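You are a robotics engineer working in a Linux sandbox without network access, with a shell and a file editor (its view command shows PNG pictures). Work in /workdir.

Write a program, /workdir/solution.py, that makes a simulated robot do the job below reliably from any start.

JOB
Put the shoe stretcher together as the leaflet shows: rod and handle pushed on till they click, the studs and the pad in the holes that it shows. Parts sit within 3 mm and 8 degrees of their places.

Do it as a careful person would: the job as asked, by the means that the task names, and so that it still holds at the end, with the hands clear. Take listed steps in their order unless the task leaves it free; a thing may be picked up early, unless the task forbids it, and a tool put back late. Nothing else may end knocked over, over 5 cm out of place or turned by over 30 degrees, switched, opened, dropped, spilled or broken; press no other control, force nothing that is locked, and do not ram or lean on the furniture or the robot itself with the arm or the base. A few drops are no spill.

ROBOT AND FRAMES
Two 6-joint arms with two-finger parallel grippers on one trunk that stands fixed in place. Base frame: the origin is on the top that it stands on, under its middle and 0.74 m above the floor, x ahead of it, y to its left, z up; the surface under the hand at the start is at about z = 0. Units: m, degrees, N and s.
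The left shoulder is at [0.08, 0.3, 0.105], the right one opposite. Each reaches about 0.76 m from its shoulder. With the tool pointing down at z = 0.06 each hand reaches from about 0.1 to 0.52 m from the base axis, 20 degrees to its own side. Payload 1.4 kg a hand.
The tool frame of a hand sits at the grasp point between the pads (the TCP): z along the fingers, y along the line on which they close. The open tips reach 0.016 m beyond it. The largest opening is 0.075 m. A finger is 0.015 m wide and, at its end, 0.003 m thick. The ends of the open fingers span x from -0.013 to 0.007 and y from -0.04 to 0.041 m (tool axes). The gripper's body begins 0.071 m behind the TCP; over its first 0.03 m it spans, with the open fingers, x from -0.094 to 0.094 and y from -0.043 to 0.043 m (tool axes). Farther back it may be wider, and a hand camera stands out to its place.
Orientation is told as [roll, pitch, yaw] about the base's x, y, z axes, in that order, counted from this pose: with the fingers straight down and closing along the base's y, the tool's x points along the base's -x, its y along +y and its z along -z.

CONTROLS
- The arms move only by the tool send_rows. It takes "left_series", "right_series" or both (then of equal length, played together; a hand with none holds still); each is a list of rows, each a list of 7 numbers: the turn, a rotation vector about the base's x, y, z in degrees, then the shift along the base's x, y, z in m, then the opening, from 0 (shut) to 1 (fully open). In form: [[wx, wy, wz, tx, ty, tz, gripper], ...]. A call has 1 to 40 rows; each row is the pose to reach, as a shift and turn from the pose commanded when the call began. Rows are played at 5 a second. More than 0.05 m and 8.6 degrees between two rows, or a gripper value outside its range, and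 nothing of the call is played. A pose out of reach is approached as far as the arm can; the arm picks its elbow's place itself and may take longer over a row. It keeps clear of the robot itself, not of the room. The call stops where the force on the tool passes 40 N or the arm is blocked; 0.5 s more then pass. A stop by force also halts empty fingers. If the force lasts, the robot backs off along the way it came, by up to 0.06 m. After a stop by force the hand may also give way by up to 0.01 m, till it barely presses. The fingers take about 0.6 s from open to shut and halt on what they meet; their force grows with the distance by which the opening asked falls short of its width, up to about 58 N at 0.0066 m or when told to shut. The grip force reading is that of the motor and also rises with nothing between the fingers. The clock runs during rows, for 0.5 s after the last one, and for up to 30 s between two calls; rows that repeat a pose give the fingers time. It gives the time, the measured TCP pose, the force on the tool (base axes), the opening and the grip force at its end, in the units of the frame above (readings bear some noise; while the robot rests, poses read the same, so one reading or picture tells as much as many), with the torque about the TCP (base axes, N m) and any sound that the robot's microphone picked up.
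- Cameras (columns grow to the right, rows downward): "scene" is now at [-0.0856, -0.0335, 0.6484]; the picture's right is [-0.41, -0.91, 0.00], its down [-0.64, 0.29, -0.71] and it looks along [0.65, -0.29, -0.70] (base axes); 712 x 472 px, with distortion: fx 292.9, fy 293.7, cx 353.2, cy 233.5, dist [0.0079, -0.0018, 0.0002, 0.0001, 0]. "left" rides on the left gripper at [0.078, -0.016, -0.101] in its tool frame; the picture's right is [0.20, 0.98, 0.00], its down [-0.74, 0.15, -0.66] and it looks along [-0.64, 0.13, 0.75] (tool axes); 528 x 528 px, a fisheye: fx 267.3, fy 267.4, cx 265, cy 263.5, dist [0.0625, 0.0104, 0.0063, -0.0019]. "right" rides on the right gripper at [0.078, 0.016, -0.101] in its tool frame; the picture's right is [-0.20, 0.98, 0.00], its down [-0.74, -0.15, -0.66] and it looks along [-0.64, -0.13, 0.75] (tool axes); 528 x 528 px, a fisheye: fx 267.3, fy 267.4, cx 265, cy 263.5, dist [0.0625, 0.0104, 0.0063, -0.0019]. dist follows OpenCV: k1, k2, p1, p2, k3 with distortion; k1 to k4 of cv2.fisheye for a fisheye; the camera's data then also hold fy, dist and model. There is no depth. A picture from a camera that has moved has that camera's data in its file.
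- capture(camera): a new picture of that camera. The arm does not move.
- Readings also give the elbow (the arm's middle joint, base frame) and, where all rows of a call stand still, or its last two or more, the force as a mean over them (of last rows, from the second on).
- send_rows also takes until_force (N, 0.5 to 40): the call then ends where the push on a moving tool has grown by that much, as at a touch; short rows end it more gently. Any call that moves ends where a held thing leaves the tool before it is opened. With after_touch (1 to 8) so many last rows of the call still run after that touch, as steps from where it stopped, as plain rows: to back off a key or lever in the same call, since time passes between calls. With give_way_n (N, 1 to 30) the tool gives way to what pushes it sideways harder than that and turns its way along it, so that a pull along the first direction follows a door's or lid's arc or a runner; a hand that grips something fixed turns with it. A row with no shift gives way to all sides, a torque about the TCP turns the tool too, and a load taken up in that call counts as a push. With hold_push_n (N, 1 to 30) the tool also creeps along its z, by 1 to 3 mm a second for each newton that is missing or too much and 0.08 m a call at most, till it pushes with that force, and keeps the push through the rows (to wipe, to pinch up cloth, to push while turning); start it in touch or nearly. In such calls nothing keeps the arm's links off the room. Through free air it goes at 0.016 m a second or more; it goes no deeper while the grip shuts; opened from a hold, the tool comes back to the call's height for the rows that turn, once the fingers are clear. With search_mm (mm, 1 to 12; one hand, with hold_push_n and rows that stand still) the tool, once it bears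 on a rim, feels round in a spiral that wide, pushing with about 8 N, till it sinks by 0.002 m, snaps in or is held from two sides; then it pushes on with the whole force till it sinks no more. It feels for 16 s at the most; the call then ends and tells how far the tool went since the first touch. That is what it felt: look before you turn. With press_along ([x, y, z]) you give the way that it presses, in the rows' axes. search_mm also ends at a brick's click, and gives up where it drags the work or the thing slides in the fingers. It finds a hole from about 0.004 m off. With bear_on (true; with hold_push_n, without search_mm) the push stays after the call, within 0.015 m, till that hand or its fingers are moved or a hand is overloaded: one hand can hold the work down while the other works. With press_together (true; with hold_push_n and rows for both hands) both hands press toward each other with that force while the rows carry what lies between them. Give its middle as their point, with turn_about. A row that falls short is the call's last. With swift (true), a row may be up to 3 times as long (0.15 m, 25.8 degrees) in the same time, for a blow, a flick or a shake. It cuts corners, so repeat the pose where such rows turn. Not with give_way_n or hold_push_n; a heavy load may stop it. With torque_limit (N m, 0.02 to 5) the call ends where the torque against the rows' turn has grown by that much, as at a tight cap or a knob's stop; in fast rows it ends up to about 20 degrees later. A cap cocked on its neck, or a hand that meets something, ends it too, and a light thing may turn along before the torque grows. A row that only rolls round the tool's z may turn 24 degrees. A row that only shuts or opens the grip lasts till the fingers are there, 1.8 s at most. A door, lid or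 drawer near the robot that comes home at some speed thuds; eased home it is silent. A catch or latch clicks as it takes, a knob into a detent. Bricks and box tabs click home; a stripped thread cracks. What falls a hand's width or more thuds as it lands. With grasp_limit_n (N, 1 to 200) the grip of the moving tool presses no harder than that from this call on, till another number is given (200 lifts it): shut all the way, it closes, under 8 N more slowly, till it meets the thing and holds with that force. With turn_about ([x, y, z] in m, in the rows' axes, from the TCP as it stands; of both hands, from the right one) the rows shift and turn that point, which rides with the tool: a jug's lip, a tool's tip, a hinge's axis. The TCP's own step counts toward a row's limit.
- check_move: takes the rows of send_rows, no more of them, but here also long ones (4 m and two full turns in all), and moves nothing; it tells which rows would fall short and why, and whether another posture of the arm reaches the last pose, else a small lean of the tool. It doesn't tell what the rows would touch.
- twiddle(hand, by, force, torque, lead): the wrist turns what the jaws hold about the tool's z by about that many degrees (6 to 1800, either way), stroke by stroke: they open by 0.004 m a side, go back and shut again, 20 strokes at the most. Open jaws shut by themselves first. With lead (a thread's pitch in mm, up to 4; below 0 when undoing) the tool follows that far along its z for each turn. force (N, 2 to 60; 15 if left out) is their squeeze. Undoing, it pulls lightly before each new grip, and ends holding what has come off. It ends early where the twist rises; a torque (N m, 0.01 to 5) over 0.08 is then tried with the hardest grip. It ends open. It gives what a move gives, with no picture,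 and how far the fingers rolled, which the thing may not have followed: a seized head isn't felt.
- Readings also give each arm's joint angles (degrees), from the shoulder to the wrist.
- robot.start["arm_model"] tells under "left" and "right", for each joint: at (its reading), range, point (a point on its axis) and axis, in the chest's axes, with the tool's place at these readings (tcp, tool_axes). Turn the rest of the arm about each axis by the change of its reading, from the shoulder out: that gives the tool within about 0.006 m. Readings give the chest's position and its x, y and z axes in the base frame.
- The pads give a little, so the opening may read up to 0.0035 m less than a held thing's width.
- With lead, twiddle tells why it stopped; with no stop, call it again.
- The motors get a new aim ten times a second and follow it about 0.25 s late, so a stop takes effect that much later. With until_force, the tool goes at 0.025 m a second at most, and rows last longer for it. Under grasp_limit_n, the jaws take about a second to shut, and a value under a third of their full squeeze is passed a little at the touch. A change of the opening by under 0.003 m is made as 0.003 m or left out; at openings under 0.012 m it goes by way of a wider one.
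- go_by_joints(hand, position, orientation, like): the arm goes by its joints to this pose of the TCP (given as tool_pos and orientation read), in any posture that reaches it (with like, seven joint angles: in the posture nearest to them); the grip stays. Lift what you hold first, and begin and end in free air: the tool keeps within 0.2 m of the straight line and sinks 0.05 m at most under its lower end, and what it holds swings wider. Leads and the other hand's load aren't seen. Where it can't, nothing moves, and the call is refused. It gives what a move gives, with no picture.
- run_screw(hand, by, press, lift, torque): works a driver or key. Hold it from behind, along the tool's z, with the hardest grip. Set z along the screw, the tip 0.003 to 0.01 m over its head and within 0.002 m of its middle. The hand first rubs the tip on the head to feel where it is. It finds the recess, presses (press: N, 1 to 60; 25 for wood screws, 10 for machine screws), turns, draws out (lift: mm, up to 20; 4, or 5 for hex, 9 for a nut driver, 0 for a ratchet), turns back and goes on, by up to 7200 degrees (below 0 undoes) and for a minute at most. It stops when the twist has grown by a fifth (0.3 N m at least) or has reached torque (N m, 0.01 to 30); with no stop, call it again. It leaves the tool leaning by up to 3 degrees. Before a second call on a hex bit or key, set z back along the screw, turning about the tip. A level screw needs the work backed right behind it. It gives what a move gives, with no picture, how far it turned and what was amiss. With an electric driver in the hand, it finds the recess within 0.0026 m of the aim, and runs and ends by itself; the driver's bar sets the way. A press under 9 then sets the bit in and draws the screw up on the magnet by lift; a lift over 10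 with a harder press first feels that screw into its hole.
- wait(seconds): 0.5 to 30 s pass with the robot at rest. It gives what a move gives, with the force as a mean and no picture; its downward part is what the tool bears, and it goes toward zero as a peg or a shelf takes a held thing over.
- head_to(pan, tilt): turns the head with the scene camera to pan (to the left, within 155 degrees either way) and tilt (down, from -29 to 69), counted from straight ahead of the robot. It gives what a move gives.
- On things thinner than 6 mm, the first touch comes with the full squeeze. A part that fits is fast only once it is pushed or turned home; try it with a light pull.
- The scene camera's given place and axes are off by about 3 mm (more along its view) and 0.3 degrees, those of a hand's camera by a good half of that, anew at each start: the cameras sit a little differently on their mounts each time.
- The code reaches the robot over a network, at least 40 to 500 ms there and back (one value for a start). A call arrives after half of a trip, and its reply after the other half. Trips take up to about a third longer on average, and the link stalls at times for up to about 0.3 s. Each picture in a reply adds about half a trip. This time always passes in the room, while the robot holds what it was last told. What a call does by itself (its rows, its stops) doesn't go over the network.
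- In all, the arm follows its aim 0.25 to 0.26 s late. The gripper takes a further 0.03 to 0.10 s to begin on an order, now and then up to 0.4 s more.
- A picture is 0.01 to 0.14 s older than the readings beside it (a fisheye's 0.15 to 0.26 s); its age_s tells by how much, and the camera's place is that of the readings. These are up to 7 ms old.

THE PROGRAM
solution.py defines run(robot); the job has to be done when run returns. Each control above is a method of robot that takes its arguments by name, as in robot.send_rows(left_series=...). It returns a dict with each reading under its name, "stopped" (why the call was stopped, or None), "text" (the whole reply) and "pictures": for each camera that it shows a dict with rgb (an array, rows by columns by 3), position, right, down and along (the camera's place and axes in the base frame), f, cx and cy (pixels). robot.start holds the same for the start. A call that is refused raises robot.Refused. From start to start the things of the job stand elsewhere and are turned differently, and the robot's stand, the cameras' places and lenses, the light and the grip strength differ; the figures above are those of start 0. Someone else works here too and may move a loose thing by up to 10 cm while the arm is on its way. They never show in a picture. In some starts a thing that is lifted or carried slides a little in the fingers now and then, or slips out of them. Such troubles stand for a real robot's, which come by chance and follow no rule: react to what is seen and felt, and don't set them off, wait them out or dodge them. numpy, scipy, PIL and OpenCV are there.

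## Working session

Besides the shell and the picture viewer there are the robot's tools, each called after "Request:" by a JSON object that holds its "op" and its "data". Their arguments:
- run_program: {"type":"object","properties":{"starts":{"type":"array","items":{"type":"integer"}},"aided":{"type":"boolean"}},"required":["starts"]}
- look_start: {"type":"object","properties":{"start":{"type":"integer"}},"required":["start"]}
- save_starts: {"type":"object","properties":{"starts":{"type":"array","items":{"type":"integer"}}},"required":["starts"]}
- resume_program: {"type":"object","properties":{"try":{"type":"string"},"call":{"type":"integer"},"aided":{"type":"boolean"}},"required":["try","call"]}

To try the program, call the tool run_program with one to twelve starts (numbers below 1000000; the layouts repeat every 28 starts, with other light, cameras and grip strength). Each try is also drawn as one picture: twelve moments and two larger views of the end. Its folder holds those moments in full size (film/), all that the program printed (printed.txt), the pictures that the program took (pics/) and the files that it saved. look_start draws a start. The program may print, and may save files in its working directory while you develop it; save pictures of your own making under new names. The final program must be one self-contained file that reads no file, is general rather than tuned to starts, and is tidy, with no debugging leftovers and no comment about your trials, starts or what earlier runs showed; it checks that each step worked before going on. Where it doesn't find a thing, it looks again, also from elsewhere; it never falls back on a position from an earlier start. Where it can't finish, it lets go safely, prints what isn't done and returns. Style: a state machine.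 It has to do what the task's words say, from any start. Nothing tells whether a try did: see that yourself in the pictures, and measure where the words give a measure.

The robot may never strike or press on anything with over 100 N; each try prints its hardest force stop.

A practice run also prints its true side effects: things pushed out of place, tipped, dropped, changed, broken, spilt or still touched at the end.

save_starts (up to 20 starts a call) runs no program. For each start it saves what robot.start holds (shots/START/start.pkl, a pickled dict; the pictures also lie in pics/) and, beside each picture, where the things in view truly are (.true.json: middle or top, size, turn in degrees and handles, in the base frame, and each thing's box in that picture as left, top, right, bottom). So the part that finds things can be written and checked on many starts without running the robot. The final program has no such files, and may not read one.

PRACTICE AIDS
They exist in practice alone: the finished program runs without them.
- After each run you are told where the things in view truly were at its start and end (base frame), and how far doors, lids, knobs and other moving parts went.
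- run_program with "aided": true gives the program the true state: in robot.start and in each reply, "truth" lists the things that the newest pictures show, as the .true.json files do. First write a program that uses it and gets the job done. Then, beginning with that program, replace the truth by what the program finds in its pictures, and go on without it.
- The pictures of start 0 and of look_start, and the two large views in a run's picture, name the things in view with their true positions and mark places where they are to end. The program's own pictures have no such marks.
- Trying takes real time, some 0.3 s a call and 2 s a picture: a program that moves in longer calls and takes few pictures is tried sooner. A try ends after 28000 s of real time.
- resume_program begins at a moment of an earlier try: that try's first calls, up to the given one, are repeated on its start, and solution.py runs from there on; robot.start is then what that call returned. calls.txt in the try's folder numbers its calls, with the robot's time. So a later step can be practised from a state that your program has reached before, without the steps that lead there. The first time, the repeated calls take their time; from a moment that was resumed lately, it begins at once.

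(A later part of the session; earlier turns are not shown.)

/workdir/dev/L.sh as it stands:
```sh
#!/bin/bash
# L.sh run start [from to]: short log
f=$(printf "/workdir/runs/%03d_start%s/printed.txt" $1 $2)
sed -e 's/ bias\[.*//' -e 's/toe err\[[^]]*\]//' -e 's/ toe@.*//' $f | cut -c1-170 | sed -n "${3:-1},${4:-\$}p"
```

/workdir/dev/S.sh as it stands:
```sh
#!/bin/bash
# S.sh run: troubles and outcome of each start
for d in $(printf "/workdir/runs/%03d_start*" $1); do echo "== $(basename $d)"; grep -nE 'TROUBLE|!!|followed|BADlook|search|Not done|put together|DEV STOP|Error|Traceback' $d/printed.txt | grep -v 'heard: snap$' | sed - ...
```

Request:
{"op": "run_program", "data": {"starts": [9,20,25,27,12,14], "aided": true}}

```text
start 9: the program ran to its end; ended at 839 s after 397 calls; force stops 0; side effects: none; picture: runs/027_start9/film.png
truly, at the start (base frame, m): stretcher toe block middle [0.392, -0.19, 0.031], turned 128.0 degrees; length spacer middle [0.495, -0.484, 0.035], turned -44.0 degrees; stretcher heel block middle [0.687, -0.411, 0.032], turned 152.0 degrees; bunion stud middle [0.198, -0.223, 0.032], turned -44.0 degrees; bunion stud middle [0.232, -0.257, 0.032], turned -44.0 degrees; bunion stud middle [0.266, -0.291, 0.032], turned -44.0 degrees; instep pad middle [0.257, -0.198, 0.032], turned -44.0 degrees; stretcher rod middle [0.387, -0.38, 0.033], turned -134.0 degrees; stretcher handle middle [0.586, -0.54, 0.034], turned 130.0 degrees; parts rack middle [0.404, -0.384, 0.021], turned -44.0 degrees; shoe stretcher project board middle [0.467, -0.319, 0.005], turned -44.0 degrees
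truly, at the end (base frame, m): stretcher toe block middle [0.385, -0.18, 0.031], turned 133.0 degrees; length spacer middle [0.456, -0.254, 0.032], turned -46.0 degrees; stretcher heel block middle [0.489, -0.288, 0.032], turned -46.0 degrees; bunion stud middle [0.404, -0.175, 0.043], turned 28.0 degrees; bunion stud middle [0.362, -0.18, 0.039], turned -106.0 degrees; bunion stud middle [0.369, -0.138, 0.036], turned -31.0 degrees; instep pad middle [0.41, -0.206, 0.049], turned 149.0 degrees; stretcher handle middle [0.521, -0.322, 0.033], turned -140.0 degrees; parts rack middle [0.406, -0.383, 0.021], turned -44.0 degrees; shoe stretcher project board middle [0.467, -0.319, 0.005], turned -44.0 degrees
1/100 pad 1.00/62 | pad err[1.6 1.8 -0.2] toe err[0.7 1.7 -0. ] miss[0.9 0.2 -17.7]
  look 145 [367] r board 0.71/199 pad 0.93/68 | pad err[1.6 1.8 -0.2] toe err[0.7 1.7 -0. ] miss[-0.3 -0.5 -0.2]
  look 146 [370] r board 0.72/198 pad 1.00/47 | pad err[1.8 1.3 0.2] toe err[0.7 1.6 -0. ]
   closed 26.8 for 27.4
LINE_UP pad [call 370, 1227 s, clock 778]
  look 147 [373] r pad 1.00/47 | pad err[1.2 2.1 0.4] toe err[0.7 1.6 -0. ] off[43.8 -0.4 1.5] tilt[-0.4 0.6] toe@[-80.6 39.4] -1.6 bias[-0. -0. -0. -0.1 -0. -0.1]
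  look 148 [375] r pad 1.00/47 | pad err[1.1 1.2 -0.2] toe err[0.3 1.6 -0. ] off[23.1 -1.3 -0.2] tilt[0.2 -0.1] toe@[-81. 39.4] -1.6 bias[0. 0.1 -0.3 -0.1 -0. 0. ]
  look 149 [377] r pad 1.00/47 | pad err[0.3 2. -0.4] toe err[0.3 1.6 -0. ] off[17.9 0.2 -0.2] tilt[-0. -0.] toe@[-81.1 39.4] -1.6 bias[0. 0. -0.3 -0.1 -0. -0.1]
ENGAGE pad [call 377, 1247 s, clock 794]
  look 150 [379] r stud1 0.74/38 pad 1.00/47 | pad err[0.3 1.8 0.3] toe err[-0.1 1.7 -0. ] off[12.6 1.3 -0.5] tilt[-1.5 0.4] toe@[-81.4 39.5] -1.6 bias[0. 0. -0.3 -0.1 -0. -0.1]
  look 151 [382] r pad 1.00/47 | pad err[0.2 2. 0.6] toe err[0.4 1.6 -0. ] off[0.9 0.3 0.1] tilt[-0.7 0.3] toe@[-81.6 39.8] -1.7 bias[0. 0. -0.3 -0.1 -0. -0.1]
SEAT pad [call 382, 1275 s, clock 812]
   exert r 4deg [-2.1 -0.7 -0.9] F [19.   1.  -0.5]
   exert r 0deg [1.9 0.8 1. ] F [ 3.7 -1.   0.1]
  look 152 [385] r pad 1.00/47 | pad err[0.1 2.1 0.6] toe err[0.3 1.7 -0. ] off[0.9 0.3 0.1] tilt[-0.7 0.4] toe@[-81.7 39.8] -1.7 bias[0. 0. -0.3 -0.1 -0. -0.1]
LET_GO pad [call 385, 1282 s, clock 816]
CHECK pad [call 387, 1285 s, clock 820]
  look 153 [388] r stud1 0.69/32 pad 1.00/57 | pad err[0.7 1.8 0.4] toe err[0.8 1.6 -0. ] off[0.7 0.1 -0. ] tilt[0.6 0. ] toe@[-81.1 39.6] -1.8 bias[0. 0. -0.3 -0.1 -0. -0.1]
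CHOOSE pad [call 388, 1287 s, clock 820]
INSPECT toe [call 388, 1287 s, clock 820]
  look 154 [390] r toe 0.98/131
  look 155 [392] r toe 0.86/74
  look 156 [394] r board 0.61/122 toe 0.99/101
  look 157 [396] r board 0.57/106 toe 1.00/40 spacer 0.62/22
   final {'rod': [0.0002, -0.0001, -0.0], 'spacer': [0.0015, 0.0001, -0.0007], 'heel': [0.002, 0.0001, 0.0005], 'handle': [0.0005, 0.0, 0.0001], 'stud1': [0.0003, 0.0003, 0.0003], 'stud2': [0.0002, 0.0001, 0.0001], 'stud3': [0.0007, 0.0004, -0.0002], 'pad': [0.0011, 0.0002, 0.0]}
RETURN_BOARD toe [call 396, 1301 s, clock 834]
   drawn 0 [([0.467, -0.319, 0.005], -44.0)] [ 469.9 -319. ]
FINISH toe [call 396, 1301 s, clock 834]
The shoe stretcher is put together.

start 20: the program ran to its end; ended at 879 s after 388 calls; force stops 0; side effects: ss toe is still touched; ss heel is still touched; picture: runs/027_start20/film.png
truly, at the start (base frame, m): stretcher toe block middle [0.256, 0.09, 0.031], turned 173.0 degrees; length spacer middle [0.535, -0.049, 0.035], turned 0.0 degrees; stretcher heel block middle [0.684, 0.166, 0.032], turned 76.0 degrees; bunion stud middle [0.14, -0.07, 0.032], turned 0.0 degrees; bunion stud middle [0.188, -0.07, 0.032], turned 0.0 degrees; bunion stud middle [0.236, -0.07, 0.032], turned 0.0 degrees; instep pad middle [0.165, -0.01, 0.032], turned 0.0 degrees; stretcher rod middle [0.385, -0.049, 0.033], turned -90.0 degrees; stretcher handle middle [0.639, -0.025, 0.034], turned -179.0 degrees; shoe stretcher leaflet middle [0.402, 0.342, 0.133], turned -2.0 degrees; shoe stretcher project board middle [0.4, 0.05, 0.005], turned 0.0 degrees; parts rack middle [0.4, -0.04, 0.021], turned 0.0 degrees
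truly, at the end (base frame, m): stretcher toe block middle [0.247, 0.098, 0.031], turned 10.0 degrees; length spacer middle [0.348, 0.116, 0.034], turned 10.0 degrees; stretcher heel block middle [0.395, 0.123, 0.035], turned 9.0 degrees; bunion stud middle [0.14, -0.07, 0.032], turned 0.0 degrees; bunion stud middle [0.188, -0.07, 0.032], turned 0.0 degrees; bunion stud middle [0.236, -0.07, 0.032], turned 0.0 degrees; instep pad middle [0.165, -0.01, 0.032], turned 0.0 degrees; stretcher rod middle [0.372, 0.12, 0.034], turned 99.0 degrees; stretcher handle middle [0.639, -0.025, 0.034], turned 43.0 degrees; shoe stretcher project board middle [0.4, 0.05, 0.005], turned 0.0 degrees; parts rack middle [0.4, -0.04, 0.021], turned 0.0 degrees; shoe stretcher leaflet middle [0.402, 0.342, 0.133], turned -2.0 degrees
3 -2.9] 148 [370] l LOST['heel'] | heel err[9.9 -0.3 -2.9] toe err[7.9 -1. -0. ]
  look 149 [372] l rack 0.65/32 LOST['heel'] | heel err[9.9 -0.3 -2.9] toe err[7.9 -1. -0. ]
  search heel False err[9.9 -0.3 -2.9] 150 [372] l rack 0.65/32 LOST['heel'] | heel err[9.9 -0.3 -2.9] toe err[7.9 -1. -0. ]
  look 151 [374] l heel 0.03/21 LOST['heel'] | heel err[9.9 -0.3 -2.9] toe err[8. -1. -0.]
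  search heel False err[9.9 -0.3 -2.9] 152 [374] l heel 0.03/21 LOST['heel'] | heel err[9.9 -0.3 -2.9] toe err[8. -1. -0.]
  look 153 [376] l heel 0.32/57 handle 0.67/24 LOST['heel'] | heel err[9.9 -0.4 -2.9] toe err[8. -1. -0.]
  search heel True err[3.9 -4.3 -3. ] 154 [376] l heel 0.32/57 handle 0.67/24 | heel err[3.9 -4.3 -3. ] toe err[8. -1. -0.]
CHOOSE heel [call 376, 1394 s, clock 846]
PLAN heel [call 376, 1394 s, clock 846]
   plan cost 9.5
      left c 0.6 g 1.4 [30.  0.  2.] tilt 0 q [-24  36  76  72   0 -35] at [18.8 74.5] yaw -169
      left c 0.8 g 1.4 [30.  0.  2.] tilt 0 q [-23  37  74  72  -1 111] at [50.7 90.7] yaw 45
      left c 0.8 g 0.0 [20.  0.  2.] tilt 10 q [-18  41  67  71  -9 -63] at [50.7 90.7] yaw 45
      left c 0.0 g 0.0 [20.  0.  2.] tilt 10 q [-26  27  89  60  -6 -36] at [-32.4  69.1] yaw 10
MAKE_ROOM heel [call 376, 1395 s, clock 846]
TAKE heel [call 376, 1395 s, clock 846]
   followed heel [ 0.2 -0.6 -0.4 -0.1  4.9 -0.3]
  look 155 [379] l heel 0.73/96 rod 0.48/29 spacer 0.11/20 | heel err[4. 1.7 -2.8] toe err[8. -1. -0.] off[51.4 1.6 0.1] tilt[0.8 0.1] toe@[-77.7 61.4] 9.7 bias[0.3 0.6 0.5 0.3 1.3 -0.3]
   followed heel [-0.6 -0.2 -2.2  0.6 -4.7 -0.1]
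  look 156 [381] l toe 0.58/53 heel 0.77/77 spacer 0.45/26 | heel err[3.5 -2.1 -3. ] toe err[8. -1. -0.] off[50.9 -3. -0. ] tilt[2.7 0.1] toe@[-77.7 61.4] 9.8 bias[0.1 -0.8 0.2 0.1 2.6 -0.4]
  look 157 [383] l toe 0.58/59 heel 0.50/48 spacer 0.40/35 | heel err[3.6 -2.1 -3.1] toe err[8. -1. -0.] off[50.9 -2.9 -0.1] tilt[2.4 -0.1] toe@[-77.7 61.4] 9.8 bias[0.2 -0.7 0.3 0.1 2.6 -0.3]
  look 158 [385] l toe 0.63/57 heel 0.60/52 rod 0.68/28 spacer 0.29/11 | heel err[3.8 -2. -3.2] toe err[8. -1. -0.] off[51.2 -2.7 -0.1] tilt[2. -0.1] toe@[-77.7 61.4] 9.8 bias[0.1 -0.7 0.4 0.2 2.6 -0.3]
  look 159 [387] l toe 0.64/61 heel 0.52/54 spacer 0.59/37 | heel err[3.9 -1.9 -3.2] toe err[8.1 -1. -0. ] off[51.2 -2.5 -0.2] tilt[1.8 -0.1] toe@[-77.6 61.5] 9.8 bias[0.1 -0.7 0.4 0.1 2.6 -0.2]
  TROUBLE the fingers did not close on the heel
   closed 45.8 for 52.0
RECOVER heel [call 388, 1466 s, clock 879]
DEV STOP

start 25: the program ran to its end; ended at 665 s after 282 calls; force stops 0; side effects: none; picture: runs/027_start25/film.png
truly, at the start (base frame, m): stretcher toe block middle [0.256, 0.09, 0.031], turned 172.0 degrees; length spacer middle [0.535, -0.049, 0.035], turned 0.0 degrees; stretcher heel block middle [0.687, 0.126, 0.032], turned 128.0 degrees; bunion stud middle [0.14, -0.07, 0.032], turned 0.0 degrees; bunion stud middle [0.188, -0.07, 0.032], turned 0.0 degrees; bunion stud middle [0.236, -0.07, 0.032], turned 0.0 degrees; instep pad middle [0.165, -0.01, 0.032], turned 0.0 degrees; stretcher rod middle [0.385, -0.049, 0.033], turned -90.0 degrees; stretcher handle middle [0.639, -0.025, 0.034], turned 174.0 degrees; shoe stretcher leaflet middle [0.407, 0.344, 0.133], turned -1.0 degrees; shoe stretcher project board middle [0.4, 0.05, 0.005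], turned 0.0 degrees; parts rack middle [0.4, -0.04, 0.021], turned 0.0 degrees
truly, at the end (base frame, m): stretcher toe block middle [0.25, 0.092, 0.031], turned -179.0 degrees; length spacer middle [0.352, 0.095, 0.032], turned 2.0 degrees; stretcher heel block middle [0.4, 0.097, 0.032], turned 2.0 degrees; bunion stud middle [0.112, -0.067, 0.032], turned 0.0 degrees; bunion stud middle [0.16, -0.068, 0.032], turned 0.0 degrees; bunion stud middle [0.208, -0.068, 0.032], turned 0.0 degrees; instep pad middle [0.137, -0.008, 0.032], turned 0.0 degrees; stretcher rod middle [0.377, 0.096, 0.033], turned 92.0 degrees; stretcher handle middle [0.614, -0.024, 0.034], turned 180.0 degrees; parts rack middle [0.371, -0.038, 0.021], turned 0.0 degrees; shoe stretcher project board middle [0.4, 0.05, 0.005], turned 0.0 degrees; shoe stretcher leaflet middle [0.407, 0.344, 0.133], turned -1.0 degrees

      left c 0.6 g 0.5 [25.8  0.   0. ] tilt 30 q [-25  39  75  66 -32 -83] at [61.8 95.9] yaw 60
      left c 2.7 g 0.5 [25.8  0.   0. ] tilt 30 q [-31  26  93  37 -18 -28] at [29.8 48.6] yaw 2
MAKE_ROOM handle [call 268, 955 s, clock 640]
TAKE handle [call 268, 955 s, clock 640]
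  look 108 [271] r handle 0.06/30 LOST['handle'] | handle err[29.7 4.3 -8.6] toe err[10. -2.4 0. ] miss[-3. -2. -61.6]
  TROUBLE the handle is not where it was
   closed 72.0 for 53.6
RECOVER handle [call 271, 960 s, clock 646]
CHOOSE handle [call 271, 960 s, clock 646]
FIND handle [call 271, 960 s, clock 646]
  look 109 [272] s LOST['handle'] | handle err[29.7 4.2 -8.6] toe err[10. -2.4 0. ]
  look 110 [274] r handle 0.66/47 LOST['handle'] | handle err[29.7 4.2 -8.6] toe err[10. -2.5 0. ]
  search handle False err[29.7 4.2 -8.6] 111 [274] r handle 0.66/47 LOST['handle'] | handle err[29.7 4.2 -8.6] toe err[10. -2.5 0. ]
  look 112 [276] r handle 0.41/37 LOST['handle'] | handle err[29.7 4.1 -8.6] toe err[10. -2.5 0. ]
  search handle True err[29.6 -2.9 -8.5] 113 [276] r handle 0.41/37 | handle err[29.6 -2.9 -8.5] toe err[10. -2.5 0. ]
CHOOSE handle [call 276, 971 s, clock 654]
PLAN handle [call 276, 971 s, clock 654]
   plan cost 10.6
      right c 2.1 g 0.5 [25.8  0.   0. ] tilt 51 q [30 62 43 30 23 21] at [217.9 -73.6] yaw 1
      right c 1.2 g 0.5 [25.8  0.   0. ] tilt 50 q [ 45  51  65  17 -10  -8] at [61.8 95.9] yaw 60
      left c 0.6 g 0.5 [25.8  0.   0. ] tilt 30 q [-25  39  75  66 -32 -83] at [61.8 95.9] yaw 60
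      left c 2.7 g 0.5 [25.8  0.   0. ] tilt 30 q [-31  26  93  37 -18 -28] at [29.8 48.6] yaw 2
MAKE_ROOM handle [call 276, 972 s, clock 654]
TAKE handle [call 276, 972 s, clock 654]
  look 114 [279] r handle 0.44/55 | handle err[28.4 -2.8 -7.4] toe err[10. -2.5 0. ] miss[-0.7 3.7 -63.5]
  TROUBLE the handle is not where it was
   closed 72.0 for 53.6
RECOVER handle [call 279, 976 s, clock 661]
CHOOSE handle [call 279, 976 s, clock 661]
FIND handle [call 279, 976 s, clock 661]
  look 115 [280] s LOST['handle'] | handle err[28.4 -2.8 -7.4] toe err[10. -2.5 0. ]
  look 116 [282] r handle 0.34/38 LOST['handle'] | handle err[28.5 -2.8 -7.4] toe err[10. -2.5 0. ]
  search handle True err[50.2 11. -15.9] 117 [282] r handle 0.34/38 | handle err[50.2 11. -15.9] toe err[10. -2.5 0. ]
CHOOSE handle [call 282, 983 s, clock 665]
PLAN handle [call 282, 983 s, clock 665]
   plan cost inf
  TROUBLE the handle is out of reach
RECOVER handle [call 282, 983 s, clock 665]
DEV STOP

start 27: the program ran to its end; ended at 394 s after 179 calls; force stops 0; side effects: ss toe is still touched; picture: runs/027_start27/film.png
truly, at the start (base frame, m): stretcher toe block middle [0.256, 0.09, 0.031], turned 172.0 degrees; length spacer middle [0.535, -0.049, 0.035], turned 0.0 degrees; stretcher heel block middle [0.673, 0.111, 0.032], turned 158.0 degrees; bunion stud middle [0.14, -0.07, 0.032], turned 0.0 degrees; bunion stud middle [0.188, -0.07, 0.032], turned 0.0 degrees; bunion stud middle [0.236, -0.07, 0.032], turned 0.0 degrees; instep pad middle [0.165, -0.01, 0.032], turned 0.0 degrees; stretcher rod middle [0.385, -0.049, 0.033], turned -90.0 degrees; stretcher handle middle [0.639, -0.025, 0.034], turned 174.0 degrees; shoe stretcher leaflet middle [0.388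, 0.344, 0.133], turned -3.0 degrees; shoe stretcher project board middle [0.4, 0.05, 0.005], turned 0.0 degrees; parts rack middle [0.4, -0.04, 0.021], turned 0.0 degrees
truly, at the end (base frame, m): stretcher toe block middle [0.253, 0.09, 0.031], turned -179.0 degrees; length spacer middle [0.356, 0.092, 0.032], turned 1.0 degrees; stretcher heel block middle [0.47, 0.161, 0.032], turned -120.0 degrees; bunion stud middle [0.14, -0.07, 0.032], turned 0.0 degrees; bunion stud middle [0.188, -0.07, 0.032], turned 0.0 degrees; bunion stud middle [0.236, -0.07, 0.032], turned 0.0 degrees; instep pad middle [0.165, -0.01, 0.032], turned 0.0 degrees; stretcher rod middle [0.38, 0.093, 0.033], turned 92.0 degrees; stretcher handle middle [0.639, -0.025, 0.034], turned -135.0 degrees; shoe stretcher project board middle [0.4, 0.05, 0.005], turned 0.0 degrees; parts rack middle [0.4, -0.04, 0.021], turned 0.0 degrees; shoe stretcher leaflet middle [0.388, 0.344, 0.133], turned -3.0 degrees
 49 q [-16  51  57  21   6   6] at [294.9  52.3] yaw 159
      left c 0.9 g 0.0 [20.  0.  2.] tilt 50 q [-32  36  82  63 -49 -91] at [ 83.6 133.6] yaw -120
      left c 0.7 g 0.0 [20.  0.  2.] tilt 10 q [-19  36  73  71  12 103] at [ 83.6 133.6] yaw -120
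      left c 0.1 g 0.0 [20.  0.  2.] tilt 10 q [-31  27  88  55  -4 -30] at [-24.9  43.4] yaw 2
MAKE_ROOM heel [call 165, 591 s, clock 370]
PUT_DOWN heel [call 165, 591 s, clock 370]
  look 65 [167] l heel 0.79/129 | heel err[-2.4 0. 0.4] toe err[-1.8 -0.9 0. ]
  look 66 [169] l heel 0.86/132 | heel err[-2.2 0.7 -0.1] toe err[-1.7 -0.9 0. ]
   [172] send_rows !! left hand out of reach, approached as far as the arm can: row 4 (row 4: the arm would meet the other arm; short by 0.011 m and 0.0 degrees)
  TROUBLE a pose is out of reach
RECOVER heel [call 172, 619 s, clock 388]
   [173] send_rows !! left hand out of reach, approached as far as the arm can: row 1 (row 1: the arm would meet the other arm; short by 0.01 m and 0.0 degrees)
  TROUBLE a pose is out of reach
RECOVER heel [call 173, 620 s, clock 389]
   [174] send_rows !! left hand out of reach, approached as far as the arm can: row 1 (row 1: the arm would meet the other arm; short by 0.011 m and 0.0 degrees)
  TROUBLE a pose is out of reach
RECOVER heel [call 174, 622 s, clock 390]
   [175] send_rows !! left hand out of reach, approached as far as the arm can: row 1 (row 1: the arm would meet the other arm; short by 0.01 m and 0.0 degrees)
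  TROUBLE a pose is out of reach
RECOVER heel [call 175, 623 s, clock 390]
   [176] send_rows !! left hand out of reach, approached as far as the arm can: row 1 (row 1: the arm would meet the other arm; short by 0.01 m and 0.0 degrees)
  TROUBLE a pose is out of reach
RECOVER heel [call 176, 624 s, clock 391]
   [177] send_rows !! left hand out of reach, approached as far as the arm can: row 1 (row 1: the arm would meet the other arm; short by 0.011 m and 0.0 degrees)
  TROUBLE a pose is out of reach
RECOVER heel [call 177, 625 s, clock 392]
   [178] send_rows !! left hand out of reach, approached as far as the arm can: row 1 (row 1: the arm would meet the other arm; short by 0.009 m and 0.0 degrees)
  TROUBLE a pose is out of reach
RECOVER heel [call 178, 626 s, clock 393]
   [179] send_rows !! left hand out of reach, approached as far as the arm can: row 1 (row 1: the arm would meet the other arm; short by 0.011 m and 0.0 degrees)
  TROUBLE a pose is out of reach
RECOVER heel [call 179, 627 s, clock 394]
DEV STOP

start 12: the program ran to its end; ended at 1580 s after 630 calls; force stops 0; side effects: none; picture: runs/027_start12/film.png
truly, at the start (base frame, m): stretcher toe block middle [0.356, 0.09, 0.031], turned 171.0 degrees; length spacer middle [0.635, -0.049, 0.035], turned 0.0 degrees; stretcher heel block middle [0.735, 0.09, 0.032], turned 0.0 degrees; bunion stud middle [0.24, -0.07, 0.032], turned 0.0 degrees; bunion stud middle [0.288, -0.07, 0.032], turned 0.0 degrees; bunion stud middle [0.336, -0.07, 0.032], turned 0.0 degrees; instep pad middle [0.265, -0.01, 0.032], turned 0.0 degrees; stretcher rod middle [0.485, -0.049, 0.033], turned -90.0 degrees; stretcher handle middle [0.739, -0.025, 0.034], turned 174.0 degrees; shoe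 stretcher leaflet middle [0.544, 0.334, 0.133], turned 2.0 degrees; shoe stretcher project board middle [0.5, 0.05, 0.005], turned 0.0 degrees; parts rack middle [0.5, -0.04, 0.021], turned 0.0 degrees
truly, at the end (base frame, m): stretcher toe block middle [0.246, 0.089, 0.031], turned 179.0 degrees; length spacer middle [0.348, 0.089, 0.032], turned 0.0 degrees; stretcher heel block middle [0.396, 0.089, 0.032], turned 0.0 degrees; bunion stud middle [0.255, 0.107, 0.043], turned -61.0 degrees; bunion stud middle [0.23, 0.073, 0.039], turned -13.0 degrees; bunion stud middle [0.205, 0.107, 0.036], turned -60.0 degrees; instep pad middle [0.282, 0.089, 0.049], turned -19.0 degrees; stretcher rod middle [0.373, 0.089, 0.033], turned 90.0 degrees; stretcher handle middle [0.442, 0.089, 0.033], turned 103.0 degrees; parts rack middle [0.373, -0.039, 0.021], turned 0.0 degrees; shoe stretcher project board middle [0.399, 0.05, 0.005], turned 0.0 degrees; shoe stretcher leaflet middle [0.544, 0.334, 0.133], turned 2.0 degrees
7] toe err[1.5 -2.2 -0. ]
  search rod False err[0.5 -0.9 -0.7] 296 [596] r LOST['rod'] | rod err[0.5 -0.9 -0.7] toe err[1.5 -2.2 -0. ]
  look 297 [598] l LOST['rod'] | rod toe err[1.5 -2.2 -0. ]
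  search rod False 298 [598] l LOST['rod'] | rod toe err[1.5 -2.2 -0. ]
  look 299 [600] r LOST['rod'] | rod toe err[1.5 -2.2 -0. ]
  search rod False 300 [600] r LOST['rod'] | rod toe err[1.5 -2.2 -0. ]
  look 301 [602] r LOST['rod'] | rod toe err[1.5 -2.2 -0. ]
  search rod False 302 [602] r LOST['rod'] | rod toe err[1.5 -2.2 -0. ]
  look 303 [604] r LOST['rod'] | rod toe err[1.5 -2.2 -0. ]
  search rod False 304 [604] r LOST['rod'] | rod toe err[1.5 -2.2 -0. ]
  look 305 [606] l board 0.57/101 LOST['rod'] | rod toe err[1.5 -2.2 -0. ]
  search rod False 306 [606] l board 0.57/101 LOST['rod'] | rod toe err[1.5 -2.2 -0. ]
  look 307 [608] l LOST['rod'] | rod toe err[1.5 -2.2 -0. ]
  search rod False 308 [608] l LOST['rod'] | rod toe err[1.5 -2.2 -0. ]
  TROUBLE the rod is nowhere to be seen
RECOVER rod [call 613, 1893 s, clock 1536]
CHOOSE rod [call 613, 1893 s, clock 1536]
FIND rod [call 613, 1893 s, clock 1536]
  look 309 [614] s stud3 0.60/10 LOST['rod'] | rod toe err[1.5 -2.2 -0. ]
  look 310 [617] r LOST['rod'] | rod toe err[1.5 -2.1 -0. ]
  search rod False 311 [617] r LOST['rod'] | rod toe err[1.5 -2.1 -0. ]
  look 312 [620] l LOST['rod'] | rod toe err[1.5 -2.1 -0. ]
  search rod False 313 [620] l LOST['rod'] | rod toe err[1.5 -2.1 -0. ]
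  look 314 [622] l LOST['rod'] | rod toe err[1.5 -2.1 -0. ]
  search rod False 315 [622] l LOST['rod'] | rod toe err[1.5 -2.1 -0. ]
  look 316 [624] l LOST['rod'] | rod toe err[1.5 -2.1 -0. ]
  search rod False 317 [624] l LOST['rod'] | rod toe err[1.5 -2.1 -0. ]
  look 318 [626] l LOST['rod'] | rod err[0.5 -0.8 -0.7] toe err[1.5 -2.1 -0. ]
  search rod False err[0.5 -0.8 -0.7] 319 [626] l LOST['rod'] | rod err[0.5 -0.8 -0.7] toe err[1.5 -2.1 -0. ]
  look 320 [628] r heel 0.73/45 LOST['rod'] | rod err[0.5 -0.8 -0.7] toe err[1.5 -2.2 -0. ]
  search rod False err[0.5 -0.8 -0.7] 321 [628] r heel 0.73/45 LOST['rod'] | rod err[0.5 -0.8 -0.7] toe err[1.5 -2.2 -0. ]
  look 322 [630] r LOST['rod'] | rod err[0.5 -0.8 -0.7] toe err[1.5 -2.2 -0. ]
  search rod True err[276.6 -139.1 -10. ] 323 [630] r | rod err[276.6 -139.1 -10. ] toe err[1.5 -2.2 -0. ]
CHOOSE rod [call 630, 1934 s, clock 1579]
PLAN rod [call 630, 1934 s, clock 1579]
   plan cost inf
  TROUBLE the rod is out of reach
RECOVER rod [call 630, 1944 s, clock 1579]
DEV STOP

start 14: the program ran to its end; ended at 1357 s after 532 calls; force stops 0; side effects: none; picture: runs/027_start14/film.png
truly, at the start (base frame, m): stretcher toe block middle [0.338, 0.073, 0.031], turned 165.0 degrees; length spacer middle [0.598, -0.099, 0.035], turned -7.0 degrees; stretcher heel block middle [0.738, 0.081, 0.032], turned 165.0 degrees; bunion stud middle [0.204, -0.071, 0.032], turned -7.0 degrees; bunion stud middle [0.251, -0.077, 0.032], turned -7.0 degrees; bunion stud middle [0.299, -0.083, 0.032], turned -7.0 degrees; instep pad middle [0.236, -0.015, 0.032], turned -7.0 degrees; stretcher rod middle [0.45, -0.081, 0.033], turned -97.0 degrees; stretcher handle middle [0.704, -0.087, 0.034], turned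 167.0 degrees; shoe stretcher leaflet middle [0.533, 0.334, 0.133], turned 0.0 degrees; shoe stretcher project board middle [0.476, 0.016, 0.005], turned -7.0 degrees; parts rack middle [0.465, -0.073, 0.021], turned -7.0 degrees
truly, at the end (base frame, m): stretcher toe block middle [0.233, 0.09, 0.031], turned 174.0 degrees; length spacer middle [0.335, 0.08, 0.032], turned 174.0 degrees; stretcher heel block middle [0.382, 0.076, 0.032], turned -6.0 degrees; bunion stud middle [0.244, 0.106, 0.043], turned 85.0 degrees; bunion stud middle [0.215, 0.075, 0.039], turned -170.0 degrees; bunion stud middle [0.194, 0.111, 0.036], turned 144.0 degrees; instep pad middle [0.268, 0.086, 0.049], turned -20.0 degrees; stretcher rod middle [0.359, 0.078, 0.033], turned 85.0 degrees; stretcher handle middle [0.428, 0.071, 0.033], turned -100.0 degrees; shoe stretcher leaflet middle [0.533, 0.334, 0.133], turned 0.0 degrees
 0.74/112 right 0.34/106 LOST['rod'] | rod err[1. 1.2 -0.2] toe err[2.1 -0.1 -0. ]
  search rod False err[1. 1.2 -0.2] 214 [502] r rack 0.74/112 right 0.34/106 LOST['rod'] | rod err[1. 1.2 -0.2] toe err[2.1 -0.1 -0. ]
  look 215 [504] l LOST['rod'] | rod err[1. 1.2 -0.2] toe err[2.1 -0. -0. ]
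  search rod False err[1. 1.2 -0.2] 216 [504] l LOST['rod'] | rod err[1. 1.2 -0.2] toe err[2.1 -0. -0. ]
  TROUBLE the rod is nowhere to be seen
RECOVER rod [call 507, 1710 s, clock 1278]
CHOOSE rod [call 507, 1710 s, clock 1278]
FIND rod [call 507, 1710 s, clock 1278]
  look 217 [508] s board 0.68/112 LOST['rod'] | rod err[1.1 1.2 -0.2] toe err[2.1 -0. -0. ]
  look 218 [512] l LOST['rod'] | rod err[1.1 1.2 -0.2] toe err[2.1 -0. -0. ]
  search rod False err[1.1 1.2 -0.2] 219 [512] l LOST['rod'] | rod err[1.1 1.2 -0.2] toe err[2.1 -0. -0. ]
  look 220 [514] l LOST['rod'] | rod err[1.1 1.2 -0.2] toe err[2.1 -0. -0. ]
  search rod False err[1.1 1.2 -0.2] 221 [514] l LOST['rod'] | rod err[1.1 1.2 -0.2] toe err[2.1 -0. -0. ]
  look 222 [516] l LOST['rod'] | rod err[1.1 1.2 -0.2] toe err[2.1 -0. -0. ]
  search rod False err[1.1 1.2 -0.2] 223 [516] l LOST['rod'] | rod err[1.1 1.2 -0.2] toe err[2.1 -0. -0. ]
  look 224 [519] r LOST['rod'] | rod err[1.1 1.2 -0.2] toe err[2.1 -0. -0. ]
  search rod False err[1.1 1.2 -0.2] 225 [519] r LOST['rod'] | rod err[1.1 1.2 -0.2] toe err[2.1 -0. -0. ]
  look 226 [521] l board 0.20/168 LOST['rod'] | rod err[1.1 1.2 -0.2] toe err[2.1 -0.1 -0. ]
  search rod False err[1.1 1.2 -0.2] 227 [521] l board 0.20/168 LOST['rod'] | rod err[1.1 1.2 -0.2] toe err[2.1 -0.1 -0. ]
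  look 228 [523] l LOST['rod'] | rod err[1.1 1.2 -0.2] toe err[2.1 -0. -0. ]
  search rod False err[1.1 1.2 -0.2] 229 [523] l LOST['rod'] | rod err[1.1 1.2 -0.2] toe err[2.1 -0. -0. ]
  look 230 [525] r LOST['rod'] | rod err[1.1 1.2 -0.2] toe err[2.1 -0.1 -0. ]
  search rod False err[1.1 1.2 -0.2] 231 [525] r LOST['rod'] | rod err[1.1 1.2 -0.2] toe err[2.1 -0.1 -0. ]
  look 232 [527] r rack 0.74/109 right 0.34/106 LOST['rod'] | rod err[1.1 1.2 -0.2] toe err[2.1 -0.1 -0. ]
  search rod False err[1.1 1.2 -0.2] 233 [527] r rack 0.74/109 right 0.34/106 LOST['rod'] | rod err[1.1 1.2 -0.2] toe err[2.1 -0.1 -0. ]
  look 234 [529] l LOST['rod'] | rod err[1.1 1.2 -0.2] toe err[2.1 -0.1 -0. ]
  search rod False err[1.1 1.2 -0.2] 235 [529] l LOST['rod'] | rod err[1.1 1.2 -0.2] toe err[2.1 -0.1 -0. ]
  TROUBLE the rod is nowhere to be seen
RECOVER rod [call 532, 1786 s, clock 1357]
DEV STOP
```

```bash
cd /workdir; dev/S.sh 27 150 12 | grep -v 'held thing left'; for s in 12 14; do dev/L.sh 27 $s | grep -A8 -m1 '^INSPECT'; done
```

```text
== 027_start12
14:  search heel True err[2.5 -0.7 0.2] 7 [16] l | rod err[3.3 -2.2 -0.2] 
57:   followed rod [-2.3  1.6  0.9 -0.6 -0.3  0.7]
111:   followed heel [ 0.  -0.  -2.4 -2.2 -0.2 -0. ]
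226:   followed handle [-3.1  1.5 -2.1  0.7 -1.6 -2.5]
294:   followed pad [ 0.  -0.   0.3 -0.1 -1.1 -0. ]
368:  TROUBLE a part has left its seat
375:  search rod False err[-0.1 -2.7 0.4] 169 [449] l board 0.00/159 LOST['rod'] | rod err[-0.1 -2.7 0.4] 
377:  search rod False err[-0. -2.7 0.4] 171 [451] l LOST['rod'] | rod err[-0. -2.7 0.4] 
379:  search rod False 173 [454] r LOST['rod'] | rod 
spacer staged 1; handle staged 1; DEV STOP
== 027_start14
14:  search heel True err[3.9 4.9 -0.4] 7 [15] l spacer 0.70/20 | rod err[4.3 2.7 -0.2] 
52:   followed rod [ 1.9  0.5 -0.3 -0.2 -0.1  0.7]
56:   followed rod [-1.1  1.8  0.6 -0.3 -0.2  0.4]
108:   followed handle [-0.   0.  -1.7 -7.3  2.3  0. ]
115:  TROUBLE the spacer is not where it was
122:  search spacer True err[2.1 2.8 -0.1] 50 [140] l spacer 0.00/36 | spacer err[2.1 2.8 -0.1] 
178:   followed heel [-1.4  1.8 -0.5  2.   0.6 -0.5]
218:   [236] send_rows !! right hand out of reach, approached as far as the arm can: row 3 (row 3: the arm would meet the other arm; short by 0.02 m a
219:  TROUBLE a pose is out of reach
227:   [237] send_rows !! right hand out of reach, approached as far as the arm can: row 1 (row 1: the arm would meet the other arm; short by 0.013 m 
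228:  TROUBLE a pose is out of reach
stud3 engages 2; spacer staged 1; stud3 staged 1; heel staged 1; DEV STOP
== 027_start20
14:  search heel False 7 [15] l LOST['heel'] | rod err[6.9 0.8 0.1] 
16:  search heel False 9 [17] l LOST['heel'] | rod err[6.9 0.6 0.1] 
18:  search heel True err[4.8 0.1 0.5] 11 [19] l spacer 0.70/20 | rod err[7. 0.4 0.1] 
168:   followed heel [-3.3 -0.7 -3.2  3.1  1.5 -4.2]
221:  TROUBLE the heel has not gone home
244:  TROUBLE the heel has not gone home
266:  TROUBLE the heel has not gone home
284:   followed heel [-0.4 -0.2  0.2  1.8 -0.1 -1.8]
289:  TROUBLE the heel has not gone home
300:   [320] send_rows !! stopped in row 17 (left hand): the arm was blocked (hand on the other arm); the commanded pose is now the measured one
spacer staged 1; heel staged 2; DEV STOP
== 027_start25
14:  search heel True err[9. -1.2 -0.1] 7 [15] l | rod err[7.5 -1. 0.3] 
34:   followed rod [-3.7  0.8  1.3  0.1 -0.3 -0.5]
76:   followed spacer [-0.1  0.2 -0.6  1.6  0.   0.5]
161:   followed heel [-0.3 -1.  -0.2 -0.   0.   4.6]
169:   followed heel [-0.3  0.7  0.2 -3.2 -0.2  1.2]
201:  TROUBLE the handle is out of reach
207:  search handle True err[32.5 4.1 -8.6] 92 [244] r handle 0.32/60 | handle err[32.5 4.1 -8.6] 
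218:  TROUBLE the handle is not where it was
225:  search handle True err[27.8 2.1 -8.4] 96 [250] r handle 0.23/40 | handle err[27.8 2.1 -8.4] 
236:  TROUBLE the handle is not where it was
243:  search handle True err[28.2 2.6 -8.5] 100 [256] r handle 0.78/45 | handle err[28.2 2.6 -8.5] 
spacer staged 1; heel staged 1; DEV STOP
== 027_start27
14:  search heel True err[-2.7 3.4 0.1] 7 [15] l spacer 0.65/20 | rod err[-0. 1. 0.2] 
144:   [172] send_rows !! left hand out of reach, approached as far as the arm can: row 4 (row 4: the arm would meet the other arm; short by 0.011 m a
145:  TROUBLE a pose is out of reach
147:   [173] send_rows !! left hand out of reach, approached as far as the arm can: row 1 (row 1: the arm would meet the other arm; short by 0.01 m an
148:  TROUBLE a pose is out of reach
150:   [174] send_rows !! left hand out of reach, approached as far as the arm can: row 1 (row 1: the arm would meet the other arm; short by 0.011 m a
151:  TROUBLE a pose is out of reach
153:   [175] send_rows !! left hand out of reach, approached as far as the arm can: row 1 (row 1: the arm would meet the other arm; short by 0.01 m an
154:  TROUBLE a pose is out of reach
156:   [176] send_rows !! left hand out of reach, approached as far as the arm can: row 1 (row 1: the arm would meet the other arm; short by 0.01 m an
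157:  TROUBLE a pose is out of reach
spacer staged 1; heel staged 1; DEV STOP
== 027_start9
12:  search heel True err[1.5 5.6 -0.1] 7 [13] r | rod err[3. 4.4 -0.9] 
32:   followed rod [-1.9  0.7  0.6 -0.2 -0.3  0.4]
35:   followed rod [-1.2  1.6  0.5 -1.  -0.5  3.3]
57:   [72] send_rows !! stopped in row 2 (left hand): the arm was blocked (hand on something outside); the commanded pose is now the measured one
58:   followed rod [-0.1  1.  -0.7 -1.6 -0.2 -3.4]
63:  TROUBLE the rod has not gone home
90:   followed toe [-0.   0.   2.4  0.2  2.6  0. ]
144:   followed heel [ 0.1 -1.7  0.8 11.5 -0.2  8.3]
203:   followed heel [ 0.2 -1.5 -0.2  1.   0.   1. ]
377:The shoe stretcher is put together.
rod engages 2; heel staged 2; FINISH toe [call 396, 1301 s, clock 834]
INSPECT toe [call 438, 1358 s, clock 1025]
  look 163 [440] l toe 0.99/99 heel 0.70/33
  look 164 [442] l toe 0.89/61
  look 165 [444] l toe 0.98/130
  look 166 [446] l toe 0.92/110 rod 0.20/15
  TROUBLE a part has left its seat
   final {'rod': [-0.0011, -0.0002, 0.0], 'spacer': [0.0003, 0.0, -0.0004], 'heel': [0.0014, 0.0002, 0.0003], 'handle': [0.0001, -0.0, -0.0], 'stud1': [0.0004, 0.0002, 0.
RECOVER toe [call 446, 1373 s, clock 1040]
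CHOOSE toe [call 446, 1373 s, clock 1040]
INSPECT toe [call 448, 1542 s, clock 1109]
  look 171 [450] l toe 0.98/102
  look 172 [452] l toe 0.93/58
  look 173 [454] l board 0.61/117 toe 1.00/101 handle 0.63/19
  look 174 [456] l toe 0.91/97 rod 0.33/15 spacer 0.70/37
  TROUBLE a part has left its seat
   final {'rod': [-0.0014, -0.0002, 0.0], 'spacer': [0.0004, -0.0001, -0.0006], 'heel': [0.0006, 0.0, 0.0004], 'handle': [0.0003, -0.0004, -0.0001], 'stud1': [0.0004, 0.0
RECOVER toe [call 456, 1558 s, clock 1125]
CHOOSE toe [call 456, 1558 s, clock 1125]
```

```bash
cd /workdir && dev/L.sh 27 20 160 310 | grep -v exert | cut -c1-140 | head -110
```

```text
  look 68 [179] r heel 0.83/135 | heel err[7.4 -0.5 0.3]  miss[6.5 6.8 -66.6]
  look 69 [181] r heel 0.76/93 | heel err[7.4 -0.3 0.2]  miss[-3.1 1. -36. ]
  look 70 [183] r heel 0.73/103 | heel err[7.4 -0.4 0.3]  miss[0.6 -1. -16.4]
  look 71 [185] r heel 0.74/111 | heel err[7.3 -0.3 0.3]  miss[0.3 3.4 -3.1]
  look 72 [187] r heel 0.74/111 | heel err[7.3 -0.3 0.2]  miss[1.4 1.8 -2.4]
  look 73 [189] r heel 0.75/110 | heel err[7.3 -0.4 0.2]  miss[1.6 2.1 -2.6]
  look 74 [191] r heel 0.74/111 | heel err[7.3 -0.4 0.2]  miss[2.8 1.7 -1.6]
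  look 75 [193] r heel 0.77/111 | heel err[7.3 -0.4 0.2]  miss[3. 1.5 -2.2]
   followed heel [-3.3 -0.7 -3.2  3.1  1.5 -4.2]
  look 76 [196] r heel 0.85/87 | heel err[7.2 -0.4 -1.7] 
   closed 54.0 for 52.0
PLAN heel [call 196, 690 s, clock 440]
   plan cost 8.9
      right c 0.0 g 0.0 [24.  0. 12.] tilt 38 q [ 27  49  68  34 -24 116] at [153.6  26.9] yaw -179
      right c 1.0 g 0.0 [24.  0. 12.] tilt 54 q [ 44  45  70  28 -39 -38] at [-27.2 110. ] yaw 0
      left c 0.0 g 0.0 [20.  0.  2.] tilt 10 q [-21  24  92  57  -4 -22] at [-27.2 110. ] yaw 0
      left c 0.0 g 0.0 [20.  0.  2.] tilt 10 q [-21  25  91  63 -10 -66] at [-19.3  90.7] yaw 45
      right c 0.5 g 0.0 [20.  0.  2.] tilt 40 q [54 43 70 30  5  4] at [-19.3  90.7] yaw 45
      right c 1.4 g 0.0 [20.  0.  2.] tilt 40 q [56 40 72 44 32 45] at [-27.6  38.8] yaw 1
MAKE_ROOM heel [call 196, 692 s, clock 440]
PUT_DOWN heel [call 196, 692 s, clock 440]
  look 77 [199] r heel 0.71/86 rod 0.74/92 | heel err[9.3 1.4 -0.3] 
  look 78 [201] r heel 0.69/52 | heel err[8.7 1.4 0.7] 
  look 79 [205] r toe 0.71/59 heel 0.70/61 | heel err[9.3 2.3 0. ]  miss[1.5 2.3 -54.8]
CHOOSE heel [call 205, 720 s, clock 462]
PLAN heel [call 205, 720 s, clock 462]
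   plan cost 0.3
      left c 0.1 g 0.0 [20.  0.  2.] tilt 20 q [-23  16 104  44  -8 -23] at [-27.3 110.6] yaw 1
      left c 0.1 g 0.0 [20.  0.  2.] tilt 20 q [-33  23  95  48 -11 -32] at [-27.6  38.8] yaw 1
MAKE_ROOM heel [call 205, 720 s, clock 462]
  look 80 [209] r heel 0.86/44 | heel err[8.4 -0.5 -0.2]  miss[113.5 376.8 -240. ]
  look 81 [211] r heel 0.88/34 handle 0.64/22 | heel err[8.3 -0.4 -0.3]  miss[110.2 378.2 -239.4]
  look 82 [213] r heel 0.86/29 handle 0.70/20 | heel err[8.3 -0.4 -0.4]  miss[109.8 378.7 -238.8]
  look 83 [215] r heel 0.88/26 handle 0.58/19 | heel err[8.3 -0.3 -0.5]  miss[110.6 378.3 -238.9]
  look 84 [218] r handle 0.74/19 | heel err[8.3 -0.2 -0.5]  miss[110.5 378.2 -239.1]
TAKE heel [call 218, 742 s, clock 492]
  look 85 [223] l heel 0.65/117 | heel err[8.3 -0.4 -0.4]  miss[-7.8 -2.7 -69.1]
  look 86 [225] l heel 0.75/136 | heel err[8.3 -0.3 -0.1]  miss[-2.5 -0.8 -37.8]
  look 87 [227] l heel 0.88/145 | heel err[8.1 -0.4 0. ]  miss[-0.6 0.5 -17.4]
  look 88 [229] l heel 0.95/100 | heel err[8.1 -0.4 -0. ]  miss[-0.2 -0.9 -0.6]
  look 89 [232] l heel 0.97/106 | heel err[7.4 -0.2 0.4] 
   closed 51.3 for 52.0
LINE_UP heel [call 232, 765 s, clock 522]
  look 90 [234] l heel 0.97/107 | heel err[7.8 0.1 -0.1]  off[89. 1.8 16.9] tilt[-0.1 0.1]
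  look 91 [237] l heel 0.96/103 handle 0.73/11 | heel err[7.4 -0.8 0.6]  off[88. 0.6 2.8] tilt[-0.1 -0.3]
  look 92 [239] l heel 0.98/98 | heel err[6.7 -0.6 0.3]  off[83.4 -1.5 2.3] tilt[-0.2 0.1]
  look 93 [241] l heel 0.98/97 | heel err[7.7 0.2 0.5]  off[82.1 -0.8 2.6] tilt[-0.4 -0.2]
  look 94 [243] l heel 0.98/97 | heel err[8.1 0.1 0.4]  off[81.2 -0.1 2.6] tilt[-0.1 -0.4]
  look 95 [245] l heel 0.98/97 | heel err[7.5 -0.1 0.4]  off[81.8 0.7 2.4] tilt[-0.1 -0.2]
ENGAGE heel [call 245, 804 s, clock 547]
  look 96 [247] l heel 0.98/96 rod 0.68/106 | heel err[7. 0. 0.9]  off[67.1 -0.6 1.4] tilt[-0.4 0.9]
SEAT heel [call 247, 815 s, clock 552]
  look 97 [249] l heel 1.00/93 rod 0.40/57 spacer 0.67/46 | heel err[7.3 0.2 0.4]  off[39.9 -0.2 0.8] tilt[0.3 1.3]
  look 98 [251] l heel 0.97/125 spacer 0.73/22 | heel err[7.3 0.1 -0. ]  off[11.6 -0.6 0.9] tilt[0.1 2.3]
  look 99 [254] l heel 0.88/105 | heel err[7.2 -0. 0.3]  off[1.1 -0.2 1.8] tilt[-0.6 1. ]
LET_GO heel [call 254, 854 s, clock 569]
CHECK heel [call 256, 861 s, clock 574]
  look 100 [257] l heel 0.78/111 | heel err[10.1 0.1 -0.9]  off[4.5 -0.2 0.1] tilt[-0. 0.1]
  TROUBLE the heel has not gone home
RECOVER heel [call 257, 862 s, clock 574]
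CHOOSE heel [call 258, 865 s, clock 576]
PLAN heel [call 258, 865 s, clock 576]
   plan cost 1.3
      left c 0.1 g 0.0 [20.  0.  2.] tilt 20 q [-33  22  96  48 -12 -34] at [-31.7  40.3] yaw 2
      left c 0.1 g 0.0 [20.  0.  2.] tilt 20 q [-33  22  96  48 -12 -34] at [-31.7  40.3] yaw 2
MAKE_ROOM heel [call 258, 865 s, clock 576]
TAKE heel [call 258, 865 s, clock 576]
  look 101 [261] l heel 0.83/102 | heel err[10.1 0.3 -0.9]  off[4.5 -0.1 0.1] tilt[-0. 0.]
  look 102 [263] l heel 0.69/110 | heel err[10. 0.4 -0.8]  off[4.3 -0.1 0.2] tilt[-0. 0.1]
  look 103 [265] l heel 0.68/60 | heel err[9.8 0.3 -0.7]  off[4.1 -0.1 0.3] tilt[-0. 0.1]
  look 104 [267] l heel 0.68/63 | heel err[9.6 0.3 -0.6]  off[3.9 -0.1 0.3] tilt[0. 0.2]
   closed 51.3 for 52.0
SEAT heel [call 268, 895 s, clock 594]
  look 105 [271] l heel 0.89/100 | heel err[9. 0. -0.2]  off[1.5 -0.4 0.5] tilt[0.5 0.6]
  look 106 [274] l heel 0.90/100 | heel err[9.2 -0.2 -0.8]  off[1. -0.4 1.1] tilt[0.2 0.3]
LET_GO heel [call 274, 915 s, clock 604]
CHECK heel [call 276, 921 s, clock 608]
  look 107 [277] l heel 0.80/108 | heel err[10.6 -0.2 -0.9]  off[2.7 -0.1 0.1] tilt[-0. 0.1]
  TROUBLE the heel has not gone home
RECOVER heel [call 277, 922 s, clock 608]
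CHOOSE heel [call 278, 925 s, clock 610]
PLAN heel [call 278, 925 s, clock 610]
   plan cost 2.0
      left c 0.5 g 0.2 [30.  0.  2.] tilt 40 q [-38  11 116  22 -25 -33] at [-33.4  40.9] yaw 2
      left c 0.5 g 0.2 [30.  0.  2.] tilt 40 q [-38  11 116  22 -25 -33] at [-33.4  40.9] yaw 2
MAKE_ROOM heel [call 278, 925 s, clock 610]
TAKE heel [call 278, 925 s, clock 610]
  look 108 [281] l heel 0.81/97 handle 0.74/23 | heel err[10.4 -0.2 -0.8]  off[2.7 -0. 0.1] tilt[0. 0.]
  look 109 [283] l heel 0.82/100 | heel err[9.2 -0.1 -0.6]  off[2.4 -0. 0.3] tilt[0.1 0.1]
  look 110 [285] l heel 0.82/97 | heel err[9. -0.1 -0.5]  off[2.1 -0.1 0.4] tilt[0.1 0.1]
  look 111 [287] l heel 0.60/84 | heel err[8.6 -0.2 -0.4]  off[1.8 -0.1 0.5] tilt[0.1 0.2]
   closed 51.3 for 52.0
SEAT heel [call 288, 956 s, clock 629]
  look 112 [292] l heel 0.90/86 | heel err[9.1 0.1 0.8]  off[1.3 -0.2 1. ] tilt[-0. 1.8]
LET_GO heel [call 292, 967 s, clock 634]
CHECK heel [call 294, 974 s, clock 638]
  look 113 [295] l heel 0.81/94 | heel err[9.2 0.4 -0.7]  off[2.6 -0.1 0.2] tilt[0. 0.1]
  TROUBLE the heel has not gone home
RECOVER heel [call 295, 975 s, clock 638]
CHOOSE heel [call 296, 978 s, clock 640]
PLAN heel [call 296, 978 s, clock 640]
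   plan cost 2.2
      left c 0.2 g 0.2 [10.  0.  2.] tilt 10 q [-31  28  87  60  -6 -34] at [-33.7  41.2] yaw 2
      left c 0.2 g 0.2 [10.  0.  2.] tilt 10 q [-31  28  87  60  -6 -34] at [-33.7  41.2] yaw 2
MAKE_ROOM heel [call 296, 979 s, clock 640]
TAKE heel [call 296, 979 s, clock 640]
  look 114 [299] l heel 0.89/97 rod 0.00/12 | heel err[9.2 0.1 -1. ]  off[2.6 -0. 0. ] tilt[-0.1 0. ]
  look 115 [301] l heel 0.86/109 | heel err[9.3 0.1 -0.9]  off[2.7 -0.1 0. ] tilt[-0.2 0.1]
  look 116 [303] l heel 0.71/65 | heel err[9.2 0. -0.9]  off[2.6 -0.1 0.1] tilt[-0.2 0.1]
  look 117 [305] l heel 0.62/64 | heel err[9.1 -0. -0.8]  off[2.4 -0.1 0.1] tilt[-0.2 0.2]
```

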